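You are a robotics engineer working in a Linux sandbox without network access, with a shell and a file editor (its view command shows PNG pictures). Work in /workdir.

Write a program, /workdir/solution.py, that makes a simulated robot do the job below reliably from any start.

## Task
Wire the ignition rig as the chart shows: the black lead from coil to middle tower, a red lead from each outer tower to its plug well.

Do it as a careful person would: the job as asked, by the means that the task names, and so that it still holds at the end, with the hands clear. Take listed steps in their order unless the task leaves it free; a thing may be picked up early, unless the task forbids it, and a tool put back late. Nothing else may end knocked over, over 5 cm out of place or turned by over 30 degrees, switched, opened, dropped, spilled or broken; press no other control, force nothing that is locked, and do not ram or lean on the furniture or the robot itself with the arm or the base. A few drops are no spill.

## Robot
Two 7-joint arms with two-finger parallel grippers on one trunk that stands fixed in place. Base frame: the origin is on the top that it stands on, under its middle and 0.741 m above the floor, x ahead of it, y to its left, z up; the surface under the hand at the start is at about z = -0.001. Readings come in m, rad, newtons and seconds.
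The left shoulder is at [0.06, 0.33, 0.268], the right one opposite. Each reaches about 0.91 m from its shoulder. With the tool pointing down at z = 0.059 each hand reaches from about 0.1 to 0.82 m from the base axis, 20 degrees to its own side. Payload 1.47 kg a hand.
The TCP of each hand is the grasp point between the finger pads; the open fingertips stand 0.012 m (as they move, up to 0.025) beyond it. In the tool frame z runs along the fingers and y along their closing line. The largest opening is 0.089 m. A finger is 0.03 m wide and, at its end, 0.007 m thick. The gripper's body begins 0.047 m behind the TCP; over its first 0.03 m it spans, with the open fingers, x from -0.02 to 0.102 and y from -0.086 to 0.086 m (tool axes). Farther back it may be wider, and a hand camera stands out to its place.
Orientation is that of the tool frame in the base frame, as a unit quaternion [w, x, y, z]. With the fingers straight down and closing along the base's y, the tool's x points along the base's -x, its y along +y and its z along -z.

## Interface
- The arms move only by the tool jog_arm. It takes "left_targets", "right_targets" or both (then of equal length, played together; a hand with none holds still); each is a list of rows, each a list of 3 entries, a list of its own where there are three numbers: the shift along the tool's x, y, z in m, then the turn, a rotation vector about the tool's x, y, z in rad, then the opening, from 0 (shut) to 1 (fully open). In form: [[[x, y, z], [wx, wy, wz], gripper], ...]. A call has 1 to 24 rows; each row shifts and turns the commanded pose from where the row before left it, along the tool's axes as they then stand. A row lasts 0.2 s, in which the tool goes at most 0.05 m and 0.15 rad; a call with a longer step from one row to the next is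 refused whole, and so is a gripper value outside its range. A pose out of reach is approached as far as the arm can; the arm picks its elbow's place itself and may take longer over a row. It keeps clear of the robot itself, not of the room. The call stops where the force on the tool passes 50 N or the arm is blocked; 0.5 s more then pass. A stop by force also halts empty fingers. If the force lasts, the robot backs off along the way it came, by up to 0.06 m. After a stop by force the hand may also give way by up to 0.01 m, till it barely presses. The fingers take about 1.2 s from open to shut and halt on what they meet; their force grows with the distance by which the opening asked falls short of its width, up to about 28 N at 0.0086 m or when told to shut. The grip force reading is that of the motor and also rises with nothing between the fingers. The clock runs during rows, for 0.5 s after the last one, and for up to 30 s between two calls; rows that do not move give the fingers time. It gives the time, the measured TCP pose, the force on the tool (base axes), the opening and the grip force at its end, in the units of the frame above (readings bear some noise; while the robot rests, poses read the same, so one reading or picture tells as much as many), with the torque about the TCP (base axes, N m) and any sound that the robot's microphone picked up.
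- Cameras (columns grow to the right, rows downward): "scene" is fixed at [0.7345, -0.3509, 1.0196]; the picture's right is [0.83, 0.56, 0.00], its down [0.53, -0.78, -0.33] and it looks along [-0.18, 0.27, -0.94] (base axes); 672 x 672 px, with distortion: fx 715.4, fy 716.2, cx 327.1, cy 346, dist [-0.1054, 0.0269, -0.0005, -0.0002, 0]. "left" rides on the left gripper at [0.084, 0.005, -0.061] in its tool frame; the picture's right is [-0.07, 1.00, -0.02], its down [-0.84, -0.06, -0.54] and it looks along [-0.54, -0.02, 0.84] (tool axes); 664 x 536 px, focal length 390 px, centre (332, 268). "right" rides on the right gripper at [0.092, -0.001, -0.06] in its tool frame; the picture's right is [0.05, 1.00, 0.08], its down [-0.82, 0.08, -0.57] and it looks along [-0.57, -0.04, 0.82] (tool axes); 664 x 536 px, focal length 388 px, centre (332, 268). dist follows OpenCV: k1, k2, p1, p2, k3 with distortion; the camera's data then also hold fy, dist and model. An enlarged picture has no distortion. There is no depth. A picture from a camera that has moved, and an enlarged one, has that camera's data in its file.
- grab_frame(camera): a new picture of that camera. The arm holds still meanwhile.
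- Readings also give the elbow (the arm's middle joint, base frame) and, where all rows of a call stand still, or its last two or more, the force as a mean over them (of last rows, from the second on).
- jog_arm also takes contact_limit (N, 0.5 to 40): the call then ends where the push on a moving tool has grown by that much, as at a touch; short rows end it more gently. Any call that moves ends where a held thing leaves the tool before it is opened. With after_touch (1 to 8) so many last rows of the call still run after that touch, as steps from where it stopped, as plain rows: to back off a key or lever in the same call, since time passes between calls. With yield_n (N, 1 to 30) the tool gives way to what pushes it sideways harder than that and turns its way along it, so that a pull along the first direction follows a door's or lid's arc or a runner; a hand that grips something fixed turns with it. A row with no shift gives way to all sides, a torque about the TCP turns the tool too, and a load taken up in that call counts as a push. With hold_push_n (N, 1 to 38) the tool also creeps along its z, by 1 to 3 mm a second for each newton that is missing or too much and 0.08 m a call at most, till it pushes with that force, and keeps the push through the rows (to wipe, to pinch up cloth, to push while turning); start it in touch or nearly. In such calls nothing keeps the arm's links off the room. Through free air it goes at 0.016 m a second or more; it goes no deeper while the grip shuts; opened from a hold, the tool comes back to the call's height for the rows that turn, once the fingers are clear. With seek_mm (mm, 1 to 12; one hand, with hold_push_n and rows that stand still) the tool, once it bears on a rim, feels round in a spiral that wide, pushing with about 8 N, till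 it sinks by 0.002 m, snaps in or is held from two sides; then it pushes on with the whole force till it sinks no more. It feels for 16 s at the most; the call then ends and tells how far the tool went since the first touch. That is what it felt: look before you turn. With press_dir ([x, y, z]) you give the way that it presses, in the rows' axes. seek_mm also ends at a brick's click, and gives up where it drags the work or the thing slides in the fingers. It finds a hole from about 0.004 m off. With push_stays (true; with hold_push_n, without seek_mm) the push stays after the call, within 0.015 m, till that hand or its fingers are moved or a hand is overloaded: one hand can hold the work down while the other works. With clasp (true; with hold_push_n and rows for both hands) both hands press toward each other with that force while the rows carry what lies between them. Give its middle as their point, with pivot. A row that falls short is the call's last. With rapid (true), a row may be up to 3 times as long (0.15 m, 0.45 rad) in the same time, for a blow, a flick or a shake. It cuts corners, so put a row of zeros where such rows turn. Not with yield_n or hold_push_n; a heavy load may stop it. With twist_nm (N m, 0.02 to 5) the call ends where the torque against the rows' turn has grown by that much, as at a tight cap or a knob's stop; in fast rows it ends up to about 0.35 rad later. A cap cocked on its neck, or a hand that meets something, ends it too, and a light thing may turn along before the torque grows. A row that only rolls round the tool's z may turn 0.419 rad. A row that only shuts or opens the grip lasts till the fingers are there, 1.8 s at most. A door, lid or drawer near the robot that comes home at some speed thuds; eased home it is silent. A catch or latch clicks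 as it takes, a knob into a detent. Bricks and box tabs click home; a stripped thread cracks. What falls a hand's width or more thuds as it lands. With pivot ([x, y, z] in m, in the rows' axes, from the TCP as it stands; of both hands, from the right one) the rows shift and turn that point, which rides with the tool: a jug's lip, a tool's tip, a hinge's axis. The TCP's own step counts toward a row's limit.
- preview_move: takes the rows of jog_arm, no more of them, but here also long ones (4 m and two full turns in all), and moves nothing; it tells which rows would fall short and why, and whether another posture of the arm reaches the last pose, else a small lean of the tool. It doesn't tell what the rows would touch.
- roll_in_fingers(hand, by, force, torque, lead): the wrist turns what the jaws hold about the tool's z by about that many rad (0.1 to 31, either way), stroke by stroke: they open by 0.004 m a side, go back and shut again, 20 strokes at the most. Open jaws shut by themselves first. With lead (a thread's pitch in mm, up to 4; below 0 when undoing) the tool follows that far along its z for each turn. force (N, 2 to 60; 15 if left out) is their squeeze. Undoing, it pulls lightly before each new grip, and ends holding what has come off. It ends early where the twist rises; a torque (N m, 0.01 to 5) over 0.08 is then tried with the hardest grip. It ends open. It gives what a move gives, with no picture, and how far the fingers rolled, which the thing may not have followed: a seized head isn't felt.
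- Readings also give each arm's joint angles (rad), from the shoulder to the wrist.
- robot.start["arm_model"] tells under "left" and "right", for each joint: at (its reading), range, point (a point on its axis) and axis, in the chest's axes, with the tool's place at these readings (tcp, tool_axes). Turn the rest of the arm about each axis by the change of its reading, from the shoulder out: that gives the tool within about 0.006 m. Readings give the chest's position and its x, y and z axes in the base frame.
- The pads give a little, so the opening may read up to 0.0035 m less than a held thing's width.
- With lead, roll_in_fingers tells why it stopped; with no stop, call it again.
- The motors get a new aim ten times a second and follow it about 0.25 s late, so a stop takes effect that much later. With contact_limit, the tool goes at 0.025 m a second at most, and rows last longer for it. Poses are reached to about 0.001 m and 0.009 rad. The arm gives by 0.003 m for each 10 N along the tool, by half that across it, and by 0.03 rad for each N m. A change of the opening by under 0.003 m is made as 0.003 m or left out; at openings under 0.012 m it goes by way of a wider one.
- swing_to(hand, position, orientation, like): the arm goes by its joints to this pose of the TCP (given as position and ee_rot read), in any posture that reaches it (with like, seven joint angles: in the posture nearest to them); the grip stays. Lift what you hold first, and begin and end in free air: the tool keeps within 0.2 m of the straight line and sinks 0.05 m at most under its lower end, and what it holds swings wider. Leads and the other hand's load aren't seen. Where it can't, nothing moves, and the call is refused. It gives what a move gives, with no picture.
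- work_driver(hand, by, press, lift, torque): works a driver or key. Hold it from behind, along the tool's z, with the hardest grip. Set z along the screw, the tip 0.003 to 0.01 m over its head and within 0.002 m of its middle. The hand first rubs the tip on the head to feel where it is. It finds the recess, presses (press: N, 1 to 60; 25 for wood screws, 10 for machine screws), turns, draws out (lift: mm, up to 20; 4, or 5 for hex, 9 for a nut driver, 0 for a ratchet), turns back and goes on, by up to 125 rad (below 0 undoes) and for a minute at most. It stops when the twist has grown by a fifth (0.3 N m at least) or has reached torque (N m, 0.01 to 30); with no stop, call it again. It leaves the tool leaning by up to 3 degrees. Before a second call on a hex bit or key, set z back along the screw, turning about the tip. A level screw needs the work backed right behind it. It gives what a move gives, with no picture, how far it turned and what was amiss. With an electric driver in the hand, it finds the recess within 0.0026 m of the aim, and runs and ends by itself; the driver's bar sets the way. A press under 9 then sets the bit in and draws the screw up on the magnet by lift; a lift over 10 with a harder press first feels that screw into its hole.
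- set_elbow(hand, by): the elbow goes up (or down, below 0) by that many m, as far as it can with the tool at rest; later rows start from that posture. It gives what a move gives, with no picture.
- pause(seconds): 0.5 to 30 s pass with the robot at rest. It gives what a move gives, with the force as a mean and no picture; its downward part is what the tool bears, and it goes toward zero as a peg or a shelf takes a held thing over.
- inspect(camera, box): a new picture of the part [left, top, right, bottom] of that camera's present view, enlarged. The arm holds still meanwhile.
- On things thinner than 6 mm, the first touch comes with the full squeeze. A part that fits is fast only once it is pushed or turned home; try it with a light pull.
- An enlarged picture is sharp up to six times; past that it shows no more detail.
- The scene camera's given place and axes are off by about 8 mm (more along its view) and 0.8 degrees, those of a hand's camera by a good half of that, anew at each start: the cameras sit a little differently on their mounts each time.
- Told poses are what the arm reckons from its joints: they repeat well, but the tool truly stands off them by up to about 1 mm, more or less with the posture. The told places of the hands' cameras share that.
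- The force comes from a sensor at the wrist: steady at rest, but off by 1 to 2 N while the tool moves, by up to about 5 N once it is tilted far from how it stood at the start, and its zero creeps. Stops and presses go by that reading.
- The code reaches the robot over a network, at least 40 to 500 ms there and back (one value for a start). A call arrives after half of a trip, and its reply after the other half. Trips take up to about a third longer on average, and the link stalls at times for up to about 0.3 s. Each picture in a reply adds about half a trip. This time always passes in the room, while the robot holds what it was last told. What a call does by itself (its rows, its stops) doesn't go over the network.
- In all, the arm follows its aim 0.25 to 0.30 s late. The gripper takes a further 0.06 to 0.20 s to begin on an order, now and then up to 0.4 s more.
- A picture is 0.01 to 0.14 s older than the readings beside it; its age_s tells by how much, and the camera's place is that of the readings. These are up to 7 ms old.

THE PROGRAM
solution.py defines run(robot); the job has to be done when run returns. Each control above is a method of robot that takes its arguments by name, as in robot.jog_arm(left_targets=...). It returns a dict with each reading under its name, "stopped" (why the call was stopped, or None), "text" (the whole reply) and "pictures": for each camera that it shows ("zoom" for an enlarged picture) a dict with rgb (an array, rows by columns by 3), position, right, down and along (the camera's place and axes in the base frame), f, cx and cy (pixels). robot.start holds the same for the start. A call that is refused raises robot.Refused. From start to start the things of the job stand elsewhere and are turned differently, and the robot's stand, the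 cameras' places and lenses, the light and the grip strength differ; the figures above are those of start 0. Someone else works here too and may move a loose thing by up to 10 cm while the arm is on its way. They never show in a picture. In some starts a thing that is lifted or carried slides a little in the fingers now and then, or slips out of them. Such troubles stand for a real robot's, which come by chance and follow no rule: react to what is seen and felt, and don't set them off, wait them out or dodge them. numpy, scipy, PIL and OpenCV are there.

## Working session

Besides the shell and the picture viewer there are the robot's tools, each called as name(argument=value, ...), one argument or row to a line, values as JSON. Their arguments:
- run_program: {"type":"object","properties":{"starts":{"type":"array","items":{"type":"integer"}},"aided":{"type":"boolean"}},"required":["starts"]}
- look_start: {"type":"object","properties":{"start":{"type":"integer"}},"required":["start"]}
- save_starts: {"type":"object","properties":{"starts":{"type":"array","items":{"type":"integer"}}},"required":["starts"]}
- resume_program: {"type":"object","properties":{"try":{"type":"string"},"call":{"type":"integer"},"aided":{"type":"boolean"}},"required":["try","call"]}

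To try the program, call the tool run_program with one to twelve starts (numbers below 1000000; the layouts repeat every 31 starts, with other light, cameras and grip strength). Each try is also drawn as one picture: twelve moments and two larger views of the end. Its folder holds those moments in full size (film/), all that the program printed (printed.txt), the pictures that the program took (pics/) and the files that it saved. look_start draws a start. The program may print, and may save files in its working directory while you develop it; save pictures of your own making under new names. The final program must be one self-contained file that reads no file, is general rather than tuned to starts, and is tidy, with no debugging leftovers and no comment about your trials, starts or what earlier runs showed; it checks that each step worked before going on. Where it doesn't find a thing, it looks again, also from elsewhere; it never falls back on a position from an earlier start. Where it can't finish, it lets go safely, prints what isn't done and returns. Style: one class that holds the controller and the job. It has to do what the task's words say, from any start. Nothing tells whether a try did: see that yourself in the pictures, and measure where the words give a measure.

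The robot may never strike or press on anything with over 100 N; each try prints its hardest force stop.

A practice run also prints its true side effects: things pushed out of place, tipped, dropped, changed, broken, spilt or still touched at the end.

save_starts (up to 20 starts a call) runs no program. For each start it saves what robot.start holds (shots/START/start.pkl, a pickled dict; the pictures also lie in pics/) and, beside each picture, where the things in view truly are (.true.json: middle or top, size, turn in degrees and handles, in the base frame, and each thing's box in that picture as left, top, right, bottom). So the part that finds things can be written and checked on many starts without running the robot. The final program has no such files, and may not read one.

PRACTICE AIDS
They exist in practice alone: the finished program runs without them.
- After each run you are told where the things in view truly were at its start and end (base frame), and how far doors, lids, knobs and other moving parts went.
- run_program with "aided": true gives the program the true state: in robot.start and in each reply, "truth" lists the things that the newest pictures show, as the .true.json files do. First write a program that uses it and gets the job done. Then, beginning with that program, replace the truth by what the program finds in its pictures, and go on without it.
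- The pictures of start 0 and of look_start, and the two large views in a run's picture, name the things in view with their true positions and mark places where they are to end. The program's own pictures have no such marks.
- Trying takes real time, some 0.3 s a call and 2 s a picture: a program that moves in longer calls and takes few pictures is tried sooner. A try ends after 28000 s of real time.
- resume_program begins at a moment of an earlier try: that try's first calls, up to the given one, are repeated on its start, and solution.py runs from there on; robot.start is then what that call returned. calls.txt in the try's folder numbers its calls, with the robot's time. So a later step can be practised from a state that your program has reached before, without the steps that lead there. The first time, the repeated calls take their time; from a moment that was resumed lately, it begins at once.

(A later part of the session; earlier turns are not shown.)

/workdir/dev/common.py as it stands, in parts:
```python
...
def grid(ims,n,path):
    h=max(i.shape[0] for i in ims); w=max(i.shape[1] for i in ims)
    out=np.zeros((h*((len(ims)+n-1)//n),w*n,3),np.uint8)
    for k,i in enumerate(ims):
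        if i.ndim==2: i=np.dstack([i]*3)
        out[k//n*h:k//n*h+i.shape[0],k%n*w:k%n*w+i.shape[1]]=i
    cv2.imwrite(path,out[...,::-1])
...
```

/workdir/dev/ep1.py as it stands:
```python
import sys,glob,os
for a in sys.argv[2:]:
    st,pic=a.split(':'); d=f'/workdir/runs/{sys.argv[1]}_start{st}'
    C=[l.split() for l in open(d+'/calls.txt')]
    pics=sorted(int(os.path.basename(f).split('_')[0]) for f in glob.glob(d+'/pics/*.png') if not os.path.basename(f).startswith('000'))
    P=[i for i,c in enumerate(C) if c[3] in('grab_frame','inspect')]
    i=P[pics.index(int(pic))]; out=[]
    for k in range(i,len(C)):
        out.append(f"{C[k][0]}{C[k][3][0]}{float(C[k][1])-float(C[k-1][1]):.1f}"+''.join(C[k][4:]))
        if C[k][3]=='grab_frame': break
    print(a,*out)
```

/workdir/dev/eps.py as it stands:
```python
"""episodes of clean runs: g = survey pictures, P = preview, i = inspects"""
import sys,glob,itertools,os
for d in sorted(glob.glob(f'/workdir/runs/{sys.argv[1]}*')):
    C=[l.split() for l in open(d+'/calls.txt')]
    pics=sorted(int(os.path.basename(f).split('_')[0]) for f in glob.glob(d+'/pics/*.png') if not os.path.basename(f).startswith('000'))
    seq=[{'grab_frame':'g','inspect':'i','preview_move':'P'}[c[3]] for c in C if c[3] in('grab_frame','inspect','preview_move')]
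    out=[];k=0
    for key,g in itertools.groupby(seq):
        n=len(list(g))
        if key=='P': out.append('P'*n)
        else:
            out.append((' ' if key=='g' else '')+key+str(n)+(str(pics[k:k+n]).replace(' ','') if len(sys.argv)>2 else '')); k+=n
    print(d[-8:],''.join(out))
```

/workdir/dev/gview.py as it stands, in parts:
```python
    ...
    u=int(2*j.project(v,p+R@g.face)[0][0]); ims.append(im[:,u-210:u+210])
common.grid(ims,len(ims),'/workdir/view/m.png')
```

run_program(
  starts=[350,351,352,353,354,355,356,357,358,359,360,361],
)

```text
start 350: the program ran to its end; ended at 755 s after 446 calls; force stops 0; side effects: none; picture: runs/060_start350/film.png
truly, at the start (base frame, m): coil lead middle [0.557, 0.217, 0.006]; black lead boot middle [0.717, 0.213, 0.01], turned -89.0 degrees; black lead boot middle [0.397, 0.22, 0.01], turned 85.0 degrees; red plug lead middle [0.641, 0.188, 0.006]; red lead boot middle [0.881, 0.183, 0.01], turned 82.0 degrees; red lead boot middle [0.401, 0.193, 0.01], turned 77.0 degrees; red plug lead middle [0.471, 0.165, 0.006]; red lead boot middle [0.711, 0.159, 0.01], turned 69.0 degrees; red lead boot middle [0.231, 0.17, 0.01], turned -74.0 degrees; red plug lead middle [0.64, 0.134, 0.006]; red lead boot middle [0.88, 0.129, 0.01], turned 82.0 degrees; red lead boot middle [0.4, 0.139, 0.01], turned 77.0 degrees; red plug lead middle [0.47, 0.111, 0.006]; red lead boot middle [0.71, 0.105, 0.01], turned 69.0 degrees; red lead boot middle [0.23, 0.116, 0.01], turned -74.0 degrees; ignition chart middle [0.541, -0.253, 0.126], turned -180.0 degrees
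truly, at the end (base frame, m): coil lead middle [0.423, 0.312, 0.211]; black lead boot middle [0.364, 0.317, 0.119], turned -64.0 degrees; black lead boot middle [0.475, 0.314, 0.125], turned 13.0 degrees; red plug lead middle [0.526, 0.302, 0.224]; red lead boot middle [0.569, 0.313, 0.077], turned 130.0 degrees; red lead boot middle [0.45, 0.291, 0.115], turned -118.0 degrees; red plug lead middle [0.582, 0.331, 0.212]; red lead boot middle [0.451, 0.339, 0.115], turned -78.0 degrees; red lead boot middle [0.689, 0.31, 0.077], turned 157.0 degrees; red plug lead middle [0.629, 0.321, 0.211]; red lead boot middle [0.749, 0.309, 0.077], turned 72.0 degrees; red lead boot middle [0.499, 0.338, 0.115], turned 41.0 degrees; red plug lead middle [0.571, 0.307, 0.224]; red lead boot middle [0.63, 0.311, 0.077], turned 91.0 degrees; red lead boot middle [0.498, 0.29, 0.115], turned -126.0 degrees; ignition chart middle [0.541, -0.253, 0.126], turned -180.0 degrees
Wired: coil to middle, D to 2, 1 to A, B to 3, C to 4

start 351: the program ran to its end; ended at 710 s after 411 calls; force stops 0; side effects: none; picture: runs/060_start351/film.png
truly, at the start (base frame, m): coil lead middle [0.546, 0.187, 0.007]; black lead boot middle [0.706, 0.185, 0.011], turned -88.0 degrees; black lead boot middle [0.386, 0.188, 0.011], turned 86.0 degrees; red plug lead middle [0.631, 0.159, 0.007]; red lead boot middle [0.871, 0.157, 0.011], turned 83.0 degrees; red lead boot middle [0.391, 0.161, 0.011], turned 78.0 degrees; red plug lead middle [0.461, 0.133, 0.007]; red lead boot middle [0.701, 0.131, 0.011], turned 70.0 degrees; red lead boot middle [0.221, 0.135, 0.011], turned -73.0 degrees; red plug lead middle [0.63, 0.105, 0.007]; red lead boot middle [0.871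, 0.103, 0.011], turned 83.0 degrees; red lead boot middle [0.391, 0.107, 0.011], turned 78.0 degrees; red plug lead middle [0.46, 0.079, 0.007]; red lead boot middle [0.7, 0.077, 0.011], turned 70.0 degrees; red lead boot middle [0.22, 0.081, 0.011], turned -73.0 degrees; ignition rig middle [0.547, 0.282, 0.058], turned 180.0 degrees
truly, at the end (base frame, m): coil lead middle [0.412, 0.281, 0.211]; black lead boot middle [0.462, 0.283, 0.126], turned -82.0 degrees; black lead boot middle [0.352, 0.283, 0.12], turned 177.0 degrees; red plug lead middle [0.513, 0.274, 0.224]; red lead boot middle [0.557, 0.282, 0.078], turned 127.0 degrees; red lead boot middle [0.438, 0.259, 0.116], turned -116.0 degrees; red plug lead middle [0.608, 0.292, 0.211]; red lead boot middle [0.737, 0.281, 0.078], turned 69.0 degrees; red lead boot middle [0.486, 0.307, 0.116], turned 13.0 degrees; red plug lead middle [0.575, 0.3, 0.217]; red lead boot middle [0.617, 0.282, 0.078], turned 135.0 degrees; red lead boot middle [0.486, 0.259, 0.116], turned -107.0 degrees; red plug lead middle [0.566, 0.297, 0.214]; red lead boot middle [0.438, 0.307, 0.116], turned -113.0 degrees; red lead boot middle [0.677, 0.281, 0.078], turned -87.0 degrees; ignition chart middle [0.537, -0.28, 0.127], turned -180.0 degrees
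Wired: coil to middle, D to 2, 1 to A, B to 3, C to 4

start 352: the program ran to its end; ended at 684 s after 398 calls; force stops 0; side effects: none; picture: runs/060_start352/film.png
truly, at the start (base frame, m): coil lead middle [0.527, -0.117, 0.006]; black lead boot middle [0.368, -0.135, 0.009], turned 99.0 degrees; black lead boot middle [0.686, -0.099, 0.009], turned -87.0 degrees; red plug lead middle [0.44, -0.1, 0.005]; red lead boot middle [0.201, -0.126, 0.009], turned -90.0 degrees; red lead boot middle [0.678, -0.073, 0.009], turned -95.0 degrees; red plug lead middle [0.606, -0.054, 0.005]; red lead boot middle [0.367, -0.08, 0.009], turned -103.0 degrees; red lead boot middle [0.844, -0.027, 0.009], turned 113.0 degrees; red plug lead middle [0.434, -0.046, 0.005]; red lead boot middle [0.195, -0.073, 0.009], turned -90.0 degrees; red lead boot middle [0.672, -0.019, 0.009], turned -95.0 degrees; red plug lead middle [0.599, 0.0, 0.005]; red lead boot middle [0.361, -0.027, 0.009], turned -103.0 degrees; red lead boot middle [0.838, 0.027, 0.009], turned 113.0 degrees; ignition rig middle [0.538, -0.212, 0.057], turned 6.0 degrees
truly, at the end (base frame, m): coil lead middle [0.674, -0.194, 0.211]; black lead boot middle [0.732, -0.19, 0.119], turned -177.0 degrees; black lead boot middle [0.622, -0.203, 0.125], turned -96.0 degrees; red plug lead middle [0.568, -0.197, 0.223]; red lead boot middle [0.528, -0.213, 0.077], turned -102.0 degrees; red lead boot middle [0.644, -0.176, 0.115], turned 95.0 degrees; red plug lead middle [0.473, -0.229, 0.211]; red lead boot middle [0.35, -0.233, 0.077], turned -56.0 degrees; red lead boot middle [0.601, -0.229, 0.115], turned 113.0 degrees; red plug lead middle [0.515, -0.207, 0.222];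 red lead boot middle [0.468, -0.22, 0.077], turned -102.0 degrees; red lead boot middle [0.596, -0.181, 0.115], turned 78.0 degrees; red plug lead middle [0.522, -0.229, 0.213]; red lead boot middle [0.649, -0.224, 0.115], turned 74.0 degrees; red lead boot middle [0.409, -0.226, 0.077], turned 109.0 degrees; ignition chart middle [0.483, 0.34, 0.125], turned 6.0 degrees
Wired: coil to middle, D to 2, 1 to A, B to 3, C to 4

start 353: the program ran to its end; ended at 695 s after 401 calls; force stops 0; side effects: none; picture: runs/060_start353/film.png
truly, at the start (base frame, m): coil lead middle [0.539, -0.257, 0.012]; black lead boot middle [0.381, -0.234, 0.016], turned 84.0 degrees; black lead boot middle [0.698, -0.279, 0.016], turned -101.0 degrees; red plug lead middle [0.459, -0.218, 0.011]; red lead boot middle [0.221, -0.184, 0.016], turned -104.0 degrees; red lead boot middle [0.697, -0.252, 0.016], turned -109.0 degrees; red plug lead middle [0.631, -0.215, 0.011]; red lead boot middle [0.393, -0.182, 0.016], turned -117.0 degrees; red lead boot middle [0.869, -0.249, 0.016], turned 99.0 degrees; red plug lead middle [0.467, -0.165, 0.011]; red lead boot middle [0.229, -0.131, 0.016], turned -104.0 degrees; red lead boot middle [0.704, -0.198, 0.016], turned -109.0 degrees; red plug lead middle [0.639, -0.162, 0.011]; red lead boot middle [0.401, -0.128, 0.016], turned -117.0 degrees; red lead boot middle [0.876, -0.195, 0.016], turned 99.0 degrees; ignition rig middle [0.526, -0.352, 0.063], turned -8.0 degrees
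truly, at the end (base frame, m): coil lead middle [0.664, -0.369, 0.217]; black lead boot middle [0.72, -0.379, 0.125], turned -174.0 degrees; black lead boot middle [0.61, -0.364, 0.131], turned -125.0 degrees; red plug lead middle [0.538, -0.363, 0.214]; red lead boot middle [0.516, -0.351, 0.083], turned -56.0 degrees; red lead boot middle [0.638, -0.343, 0.121], turned 62.0 degrees; red plug lead middle [0.502, -0.366, 0.219]; red lead boot middle [0.631, -0.391, 0.121], turned 63.0 degrees; red lead boot middle [0.398, -0.333, 0.083], turned 32.0 degrees; red plug lead middle [0.55, -0.323, 0.216]; red lead boot middle [0.59, -0.337, 0.121], turned -38.0 degrees; red lead boot middle [0.457, -0.342, 0.083], turned 56.0 degrees; red plug lead middle [0.463, -0.355, 0.217]; red lead boot middle [0.338, -0.325, 0.083], turned -90.0 degrees; red lead boot middle [0.583, -0.384, 0.121], turned 165.0 degrees; ignition rig middle [0.526, -0.352, 0.063], turned -8.0 degrees
Wired: coil to middle, D to 2, 1 to A, B to 3, C to 4

start 354: the simulator could not run this start; take another

start 355: the program ran to its end; ended at 820 s after 439 calls; force stops 0; side effects: none; picture: runs/060_start355/film.png
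truly, at the start (base frame, m): coil lead middle [0.559, -0.178, 0.009]; black lead boot middle [0.399, -0.182, 0.013], turned 94.0 degrees; black lead boot middle [0.719, -0.173, 0.013], turned -92.0 degrees; red plug lead middle [0.473, -0.153, 0.009]; red lead boot middle [0.233, -0.16, 0.013], turned -95.0 degrees; red lead boot middle [0.713, -0.146, 0.013], turned -100.0 degrees; red plug lead middle [0.642, -0.121, 0.009]; red lead boot middle [0.402, -0.128, 0.013], turned -108.0 degrees; red lead boot middle [0.882, -0.114, 0.013], turned 109.0 degrees; red plug lead middle [0.471, -0.099, 0.009]; red lead boot middle [0.231, -0.106, 0.013], turned -95.0 degrees; red lead boot middle [0.711, -0.092, 0.013], turned -100.0 degrees; red plug lead middle [0.64, -0.067, 0.009]; red lead boot middle [0.401, -0.074, 0.013], turned -108.0 degrees; red lead boot middle [0.88, -0.06, 0.013], turned 109.0 degrees; ignition rig middle [0.561, -0.273, 0.06], turned 2.0 degrees
truly, at the end (base frame, m): coil lead middle [0.699, -0.267, 0.215]; black lead boot middle [0.757, -0.267, 0.123], turned -169.0 degrees; black lead boot middle [0.647, -0.271, 0.129], turned -109.0 degrees; red plug lead middle [0.574, -0.285, 0.211]; red lead boot middle [0.552, -0.274, 0.081], turned -51.0 degrees; red lead boot middle [0.67, -0.246, 0.118], turned 67.0 degrees; red plug lead middle [0.601, -0.244, 0.189]; red lead boot middle [0.622, -0.248, 0.119], turned -37.0 degrees; red lead boot middle [0.492, -0.275, 0.081], turned 63.0 degrees; red plug lead middle [0.548, -0.288, 0.217]; red lead boot middle [0.432, -0.277, 0.08], turned 7.0 degrees; red lead boot middle [0.671, -0.294, 0.118], turned -71.0 degrees; red plug lead middle [0.5, -0.288, 0.214]; red lead boot middle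 [0.372, -0.279, 0.08], turned -68.0 degrees; red lead boot middle [0.623, -0.295, 0.119], turned 122.0 degrees; ignition chart middle [0.539, 0.286, 0.129], turned 2.0 degrees
Wired: coil to middle, D to 2, 1 to A, B to 3, C to 4

start 356: the program ran to its end; ended at 806 s after 398 calls; force stops 0; side effects: none; picture: runs/060_start356/film.png
truly, at the start (base frame, m): coil lead middle [0.563, -0.13, 0.01]; black lead boot middle [0.404, -0.148, 0.014], turned 99.0 degrees; black lead boot middle [0.722, -0.111, 0.014], turned -87.0 degrees; red plug lead middle [0.475, -0.113, 0.01]; red lead boot middle [0.237, -0.14, 0.014], turned -89.0 degrees; red lead boot middle [0.714, -0.084, 0.014], turned -92.0 degrees; red plug lead middle [0.641, -0.066, 0.01]; red lead boot middle [0.403, -0.094, 0.014], turned -107.0 degrees; red lead boot middle [0.879, -0.038, 0.014], turned 113.0 degrees; red plug lead middle [0.469, -0.059, 0.01]; red lead boot middle [0.231, -0.087, 0.014], turned -89.0 degrees; red lead boot middle [0.707, -0.031, 0.014], turned -92.0 degrees; red plug lead middle [0.635, -0.012, 0.01]; red lead boot middle [0.396, -0.04, 0.014], turned -107.0 degrees; red lead boot middle [0.873, 0.016, 0.014], turned 113.0 degrees; ignition rig middle [0.574, -0.225, 0.062], turned 7.0 degrees
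truly, at the end (base frame, m): coil lead middle [0.712, -0.206, 0.216]; black lead boot middle [0.768, -0.201, 0.124], turned -138.0 degrees; black lead boot middle [0.659, -0.215, 0.13], turned -96.0 degrees; red plug lead middle [0.564, -0.24, 0.218]; red lead boot middle [0.685, -0.236, 0.12], turned 87.0 degrees; red lead boot middle [0.446, -0.24, 0.082], turned -147.0 degrees; red plug lead middle [0.509, -0.243, 0.216]; red lead boot middle [0.386, -0.247, 0.082], turned -58.0 degrees; red lead boot middle [0.638, -0.241, 0.12], turned 92.0 degrees; red plug lead middle [0.599, -0.187, 0.207]; red lead boot middle [0.632, -0.194, 0.12], turned -26.0 degrees; red lead boot middle [0.506, -0.233, 0.082], turned 109.0 degrees; red plug lead middle [0.609, -0.194, 0.227]; red lead boot middle [0.565, -0.226, 0.082], turned -155.0 degrees; red lead boot middle [0.68, -0.188, 0.12], turned 99.0 degrees; ignition chart middle [0.509, 0.329, 0.13], turned 6.0 degrees
Wired: coil to middle, D to 2, 1 to A, B to 3, C to 4

start 357: the program ran to its end; ended at 880 s after 470 calls; force stops 0; side effects: none; picture: runs/060_start357/film.png
truly, at the start (base frame, m): coil lead middle [0.541, -0.186, 0.01]; black lead boot middle [0.382, -0.192, 0.014], turned 94.0 degrees; black lead boot middle [0.701, -0.179, 0.014], turned -91.0 degrees; red plug lead middle [0.456, -0.162, 0.01]; red lead boot middle [0.216, -0.172, 0.014], turned -93.0 degrees; red lead boot middle [0.695, -0.152, 0.014], turned -97.0 degrees; red plug lead middle [0.624, -0.128, 0.01]; red lead boot middle [0.384, -0.138, 0.014], turned -111.0 degrees; red lead boot middle [0.864, -0.118, 0.014], turned 108.0 degrees; red plug lead middle [0.453, -0.108, 0.01]; red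 lead boot middle [0.213, -0.118, 0.014], turned -93.0 degrees; red lead boot middle [0.693, -0.098, 0.014], turned -97.0 degrees; red plug lead middle [0.622, -0.074, 0.01]; red lead boot middle [0.382, -0.084, 0.014], turned -111.0 degrees; red lead boot middle [0.862, -0.065, 0.014], turned 108.0 degrees; ignition rig middle [0.545, -0.282, 0.061], turned 2.0 degrees
truly, at the end (base frame, m): coil lead middle [0.682, -0.273, 0.215]; black lead boot middle [0.741, -0.273, 0.123], turned 174.0 degrees; black lead boot middle [0.631, -0.279, 0.129], turned -95.0 degrees; red plug lead middle [0.594, -0.246, 0.224]; red lead boot middle [0.654, -0.253, 0.119], turned -64.0 degrees; red lead boot middle [0.536, -0.282, 0.081], turned -134.0 degrees; red plug lead middle [0.528, -0.296, 0.217]; red lead boot middle [0.655, -0.301, 0.119], turned 49.0 degrees; red lead boot middle [0.416, -0.287, 0.081], turned -102.0 degrees; red plug lead middle [0.575, -0.245, 0.205]; red lead boot middle [0.606, -0.255, 0.119], turned -38.0 degrees; red lead boot middle [0.476, -0.284, 0.081], turned 89.0 degrees; red plug lead middle [0.48, -0.297, 0.215]; red lead boot middle [0.356, -0.289, 0.081], turned -67.0 degrees; red lead boot middle [0.608, -0.303, 0.119], turned 123.0 degrees; ignition chart middle [0.542, 0.277, 0.13], turned 1.0 degrees
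Wired: coil to middle, D to 2, 1 to A, B to 3, C to 4

start 358: the program ran to its end; ended at 715 s after 405 calls; force stops 0; side effects: none; picture: runs/060_start358/film.png
truly, at the start (base frame, m): coil lead middle [0.518, 0.149, 0.005]; black lead boot middle [0.678, 0.14, 0.009], turned -91.0 degrees; black lead boot middle [0.358, 0.157, 0.009], turned 84.0 degrees; red plug lead middle [0.601, 0.117, 0.005]; red lead boot middle [0.841, 0.105, 0.009], turned 81.0 degrees; red lead boot middle [0.362, 0.13, 0.009], turned 76.0 degrees; red plug lead middle [0.43, 0.099, 0.005]; red lead boot middle [0.67, 0.087, 0.009], turned 68.0 degrees; red lead boot middle [0.191, 0.112, 0.009], turned -76.0 degrees; red plug lead middle [0.599, 0.064, 0.005]; red lead boot middle [0.838, 0.051, 0.009], turned 81.0 degrees; red lead boot middle [0.359, 0.076, 0.009], turned 76.0 degrees; red plug lead middle [0.428, 0.045, 0.005]; red lead boot middle [0.667, 0.033, 0.009], turned 68.0 degrees; red lead boot middle [0.188, 0.058, 0.009], turned -76.0 degrees; ignition chart middle [0.515, -0.315, 0.125], turned 176.0 degrees
truly, at the end (base frame, m): coil lead middle [0.39, 0.249, 0.209]; black lead boot middle [0.439, 0.249, 0.125], turned -90.0 degrees; black lead boot middle [0.328, 0.255, 0.119], turned 148.0 degrees; red plug lead middle [0.596, 0.254, 0.21]; red lead boot middle [0.713, 0.235, 0.077], turned 74.0 degrees; red lead boot middle [0.464, 0.272, 0.115], turned -15.0 degrees; red plug lead middle [0.481, 0.23, 0.224]; red lead boot middle [0.533, 0.244, 0.077], turned 112.0 degrees; red lead boot middle [0.413, 0.226, 0.115], turned -135.0 degrees; red plug lead middle [0.544, 0.235, 0.222]; red lead boot middle [0.594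, 0.241, 0.077], turned 113.0 degrees; red lead boot middle [0.461, 0.224, 0.115], turned -118.0 degrees; red plug lead middle [0.543, 0.263, 0.213]; red lead boot middle [0.416, 0.275, 0.115], turned -116.0 degrees; red lead boot middle [0.653, 0.238, 0.077], turned -87.0 degrees; ignition chart middle [0.515, -0.315, 0.125], turned 176.0 degrees
Wired: coil to middle, D to 2, 1 to A, B to 3, C to 4

start 359: the program ran to its end; ended at 699 s after 398 calls; force stops 0; side effects: none; picture: runs/060_start359/film.png
truly, at the start (base frame, m): coil lead middle [0.545, -0.122, 0.011]; black lead boot middle [0.386, -0.139, 0.015], turned 98.0 degrees; black lead boot middle [0.704, -0.104, 0.015], turned -87.0 degrees; red plug lead middle [0.458, -0.104, 0.011]; red lead boot middle [0.219, -0.13, 0.015], turned -90.0 degrees; red lead boot middle [0.697, -0.078, 0.015], turned -95.0 degrees; red plug lead middle [0.624, -0.059, 0.011]; red lead boot middle [0.385, -0.084, 0.015], turned -103.0 degrees; red lead boot middle [0.863, -0.033, 0.015], turned 113.0 degrees; red plug lead middle [0.452, -0.05, 0.011]; red lead boot middle [0.214, -0.076, 0.015], turned -90.0 degrees; red lead boot middle [0.691, -0.024, 0.015], turned -95.0 degrees; red plug lead middle [0.618, -0.005, 0.011]; red lead boot middle [0.38, -0.031, 0.015], turned -103.0 degrees; red lead boot middle [0.857, 0.021, 0.015], turned 113.0 degrees; ignition rig middle [0.556, -0.217, 0.062], turned 6.0 degrees
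truly, at the end (base frame, m): coil lead middle [0.693, -0.199, 0.216]; black lead boot middle [0.75, -0.195, 0.124], turned -159.0 degrees; black lead boot middle [0.64, -0.208, 0.13], turned -102.0 degrees; red plug lead middle [0.542, -0.254, 0.212]; red lead boot middle [0.614, -0.187, 0.12], turned -30.0 degrees; red lead boot middle [0.486, -0.225, 0.082], turned -160.0 degrees; red plug lead middle [0.601, -0.203, 0.229]; red lead boot middle [0.662, -0.181, 0.12], turned -59.0 degrees; red lead boot middle [0.546, -0.218, 0.082], turned 171.0 degrees; red plug lead middle [0.494, -0.231, 0.215]; red lead boot middle [0.368, -0.237, 0.082], turned -60.0 degrees; red lead boot middle [0.619, -0.234, 0.12], turned 139.0 degrees; red plug lead middle [0.54, -0.232, 0.218]; red lead boot middle [0.667, -0.229, 0.12], turned 79.0 degrees; red lead boot middle [0.427, -0.23, 0.082], turned 83.0 degrees; ignition chart middle [0.499, 0.337, 0.131], turned 7.0 degrees
Wired: coil to middle, D to 2, 1 to A, B to 3, C to 4

start 360: the program ran to its end; ended at 787 s after 435 calls; force stops 0; side effects: none; picture: runs/060_start360/film.png
truly, at the start (base frame, m): coil lead middle [0.559, 0.134, 0.009]; black lead boot middle [0.718, 0.118, 0.013], turned -93.0 degrees; black lead boot middle [0.399, 0.149, 0.013], turned 81.0 degrees; red plug lead middle [0.64, 0.099, 0.009]; red lead boot middle [0.879, 0.075, 0.013], turned 78.0 degrees; red lead boot middle [0.402, 0.122, 0.013], turned 73.0 degrees; red plug lead middle [0.469, 0.088, 0.009]; red lead boot middle [0.708, 0.065, 0.013], turned 65.0 degrees; red lead boot middle [0.23, 0.111, 0.013], turned -79.0 degrees; red plug lead middle [0.635, 0.045, 0.009]; red lead boot middle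 [0.874, 0.022, 0.013], turned 78.0 degrees; red lead boot middle [0.396, 0.068, 0.013], turned 73.0 degrees; red plug lead middle [0.463, 0.034, 0.009]; red lead boot middle [0.702, 0.011, 0.013], turned 65.0 degrees; red lead boot middle [0.224, 0.058, 0.013], turned -79.0 degrees; ignition chart middle [0.505, -0.329, 0.129], turned 174.0 degrees
truly, at the end (base frame, m): coil lead middle [0.432, 0.241, 0.214]; black lead boot middle [0.484, 0.238, 0.129], turned -89.0 degrees; black lead boot middle [0.374, 0.248, 0.123], turned -166.0 degrees; red plug lead middle [0.56, 0.234, 0.214]; red lead boot middle [0.578, 0.228, 0.081], turned 126.0 degrees; red lead boot middle [0.457, 0.216, 0.119], turned -112.0 degrees; red plug lead middle [0.627, 0.231, 0.213]; red lead boot middle [0.757, 0.211, 0.081], turned 62.0 degrees; red lead boot middle [0.51, 0.259, 0.119], turned 23.0 degrees; red plug lead middle [0.597, 0.237, 0.222]; red lead boot middle [0.638, 0.223, 0.081], turned 135.0 degrees; red lead boot middle [0.505, 0.212, 0.119], turned -122.0 degrees; red plug lead middle [0.589, 0.252, 0.215]; red lead boot middle [0.462, 0.264, 0.119], turned -92.0 degrees; red lead boot middle [0.697, 0.217, 0.081], turned -32.0 degrees; ignition chart middle [0.505, -0.329, 0.129], turned 174.0 degrees
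Wired: coil to middle, D to 2, 1 to A, B to 3, C to 4

start 361: the program ran to its end; ended at 765 s after 451 calls; force stops 0; side effects: none; picture: runs/060_start361/film.png
truly, at the start (base frame, m): coil lead middle [0.574, 0.212, 0.011]; black lead boot middle [0.734, 0.213, 0.015], turned -87.0 degrees; black lead boot middle [0.414, 0.21, 0.015], turned 87.0 degrees; red plug lead middle [0.659, 0.185, 0.011]; red lead boot middle [0.9, 0.187, 0.015], turned 84.0 degrees; red lead boot middle [0.42, 0.183, 0.015], turned 79.0 degrees; red plug lead middle [0.49, 0.157, 0.011]; red lead boot middle [0.73, 0.159, 0.015], turned 71.0 degrees; red lead boot middle [0.25, 0.155, 0.015], turned -73.0 degrees; red plug lead middle [0.66, 0.131, 0.011]; red lead boot middle [0.9, 0.133, 0.015], turned 84.0 degrees; red lead boot middle [0.42, 0.129, 0.015], turned 79.0 degrees; red plug lead middle [0.49, 0.103, 0.011]; red lead boot middle [0.73, 0.105, 0.015], turned 71.0 degrees; red lead boot middle [0.25, 0.101, 0.015], turned -73.0 degrees; ignition rig middle [0.574, 0.307, 0.063], turned -180.0 degrees
truly, at the end (base frame, m): coil lead middle [0.436, 0.305, 0.216]; black lead boot middle [0.489, 0.307, 0.131], turned -103.0 degrees; black lead boot middle [0.379, 0.305, 0.125], turned -157.0 degrees; red plug lead middle [0.542, 0.291, 0.228]; red lead boot middle [0.584, 0.307, 0.083], turned 126.0 degrees; red lead boot middle [0.465, 0.282, 0.121], turned -121.0 degrees; red plug lead middle [0.642, 0.323, 0.216]; red lead boot middle [0.764, 0.309, 0.083], turned 70.0 degrees; red lead boot middle [0.513, 0.331, 0.121], turned 13.0 degrees; red plug lead middle [0.595, 0.3, 0.228]; red lead boot middle [0.644, 0.308, 0.083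], turned 136.0 degrees; red lead boot middle [0.513, 0.283, 0.121], turned -120.0 degrees; red plug lead middle [0.592, 0.327, 0.219]; red lead boot middle [0.465, 0.331, 0.121], turned -98.0 degrees; red lead boot middle [0.704, 0.308, 0.083], turned -75.0 degrees
Wired: coil to middle, D to 2, 1 to A, B to 3, C to 4
```

```bash
cd /workdir; rm -rf view/src_060; cp -r src view/src_060; cd dev; python eps.py 060 2>&1 | tail -13
```

```text
start350  g11Pi2 g4Pi2 g4Pi4 g4Pi2 g4Pi1 g4Pi2 g4Pi2 g4Pi2 g4Pi2 g4Pi2 g4Pi4 g4
start351  g11Pi2 g4Pi2 g4Pi2 g4Pi2 g4Pi2 g4Pi2 g4Pi2 g4Pi2 g4Pi3 g4Pi3 g4
start352  g11Pi2 g4Pi2 g4Pi2 g4Pi2 g4Pi2 g4Pi2 g4Pi2 g4Pi2 g4Pi2 g4Pi2 g4
start353  g11Pi2 g4Pi2 g4Pi2 g4Pi2 g4Pi4 g4Pi2 g4Pi2 g4Pi2 g4Pi2 g4Pi2 g4
start355  g11Pi3 g4Pi5 g4Pi2 g4Pi3 g4Pi3 g4Pi2 g4Pi2 g4Pi2 g4Pi3 g4Pi2 g4
start356  g11Pi2 g4Pi2 g4Pi2 g4Pi2 g4Pi2 g4Pi2 g4Pi2 g4Pi2 g4Pi2 g4Pi2 g4
start357  g11Pi2 g4Pi2 g4Pi2 g4Pi1 g4Pi2 g4Pi2 g4Pi2 g4Pi2 g4Pi2 g4Pi2 g4Pi1 g8Pi2 g4
start358  g11Pi2 g4Pi2 g4Pi2 g4Pi2 g4Pi2 g4Pi2 g4Pi2 g4Pi2 g4Pi4 g4Pi2 g4
start359  g11Pi2 g4Pi2 g4Pi2 g4Pi2 g4Pi2 g4Pi2 g4Pi2 g4Pi2 g4Pi2 g4Pi2 g4
start360  g11Pi1 g4Pi2 g4Pi2 g4Pi2 g4Pi2 g4Pi2 g4Pi2 g4Pi2 g4Pi2 g4Pi2 g4Pi2 g4
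start361  g11Pi2 g4Pi3 g4Pi4 g4Pi2 g4Pi2 g4Pi2 g4Pi2 g4Pi2 g8Pi2 g4Pi2 g8
```

```bash
cd /workdir/dev; cat > fails.py <<'E'
"""list and draw failed attempts (no gauge) of a clean run"""
import sys,subprocess,re,glob,cv2,common
run=sys.argv[1]; out=subprocess.run(['python','eps.py',run,'1'],capture_output=True,text=True).stdout; K=[]
for l in out.splitlines():
    st=l.split()[0].split('start')[-1]
    for m in re.finditer(r'Pi1\[(\d+)\]',l): K.append((st,int(m[1])))
print(subprocess.run(['python','ep1.py',run]+[f'{a}:{b}' for a,b in K],capture_output=True,text=True).stdout)
ims=[]
for st,k in K:
    f=glob.glob(f'/workdir/runs/{run}_start{st}/pics/{k:03d}_*.png')[0]
    im=cv2.resize(cv2.imread(f)[...,::-1],None,fx=.4,fy=.4,interpolation=cv2.INTER_AREA); cv2.putText(im,f'{st}:{k}',(3,14),0,.5,(0,255,0),1); ims.append(im)
common.grid(ims,5,'/workdir/view/m.png')
E
python fails.py 060
```

```text
350:229 197i0.1 198j1.5 199j2.2 200j1.8 201j1.2 202j1.5 203j2.0 204j2.1 205j0.7 206j3.0 207j0.8 208j3.9 209j10.0 210j1.9 211j1.8 212j1.5 213s4.0 214j0.9 215g0.1
357:186 156i0.2 157j1.9 158j2.6 159j1.5 160j1.9 161j2.9 162j2.1 163j2.3 164j0.9 165j3.9 166j1.0 167j4.8 168j10.0 169j1.9 170s2.2 171j1.1 172g0.2
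357:441 395i0.1 396j2.0 397j2.4 398j1.5 399j2.7 400j2.4 401j2.2 402j2.2 403j1.0 404j2.4 405j0.9 406j2.7 407j10.3 408j2.2 409j1.9 410s2.1 411j1.2 412g0.2
360:51 41i0.1 42j2.0 43j2.5 44j1.3 45j1.9 46j1.3 47j1.5 48j1.5 49j1.7 50j2.2 51j2.1 52j0.9 53j2.9 54j0.9 55j4.6 56j9.1 57j1.9 58j1.7 59s4.7 60j1.1 61g0.1
```

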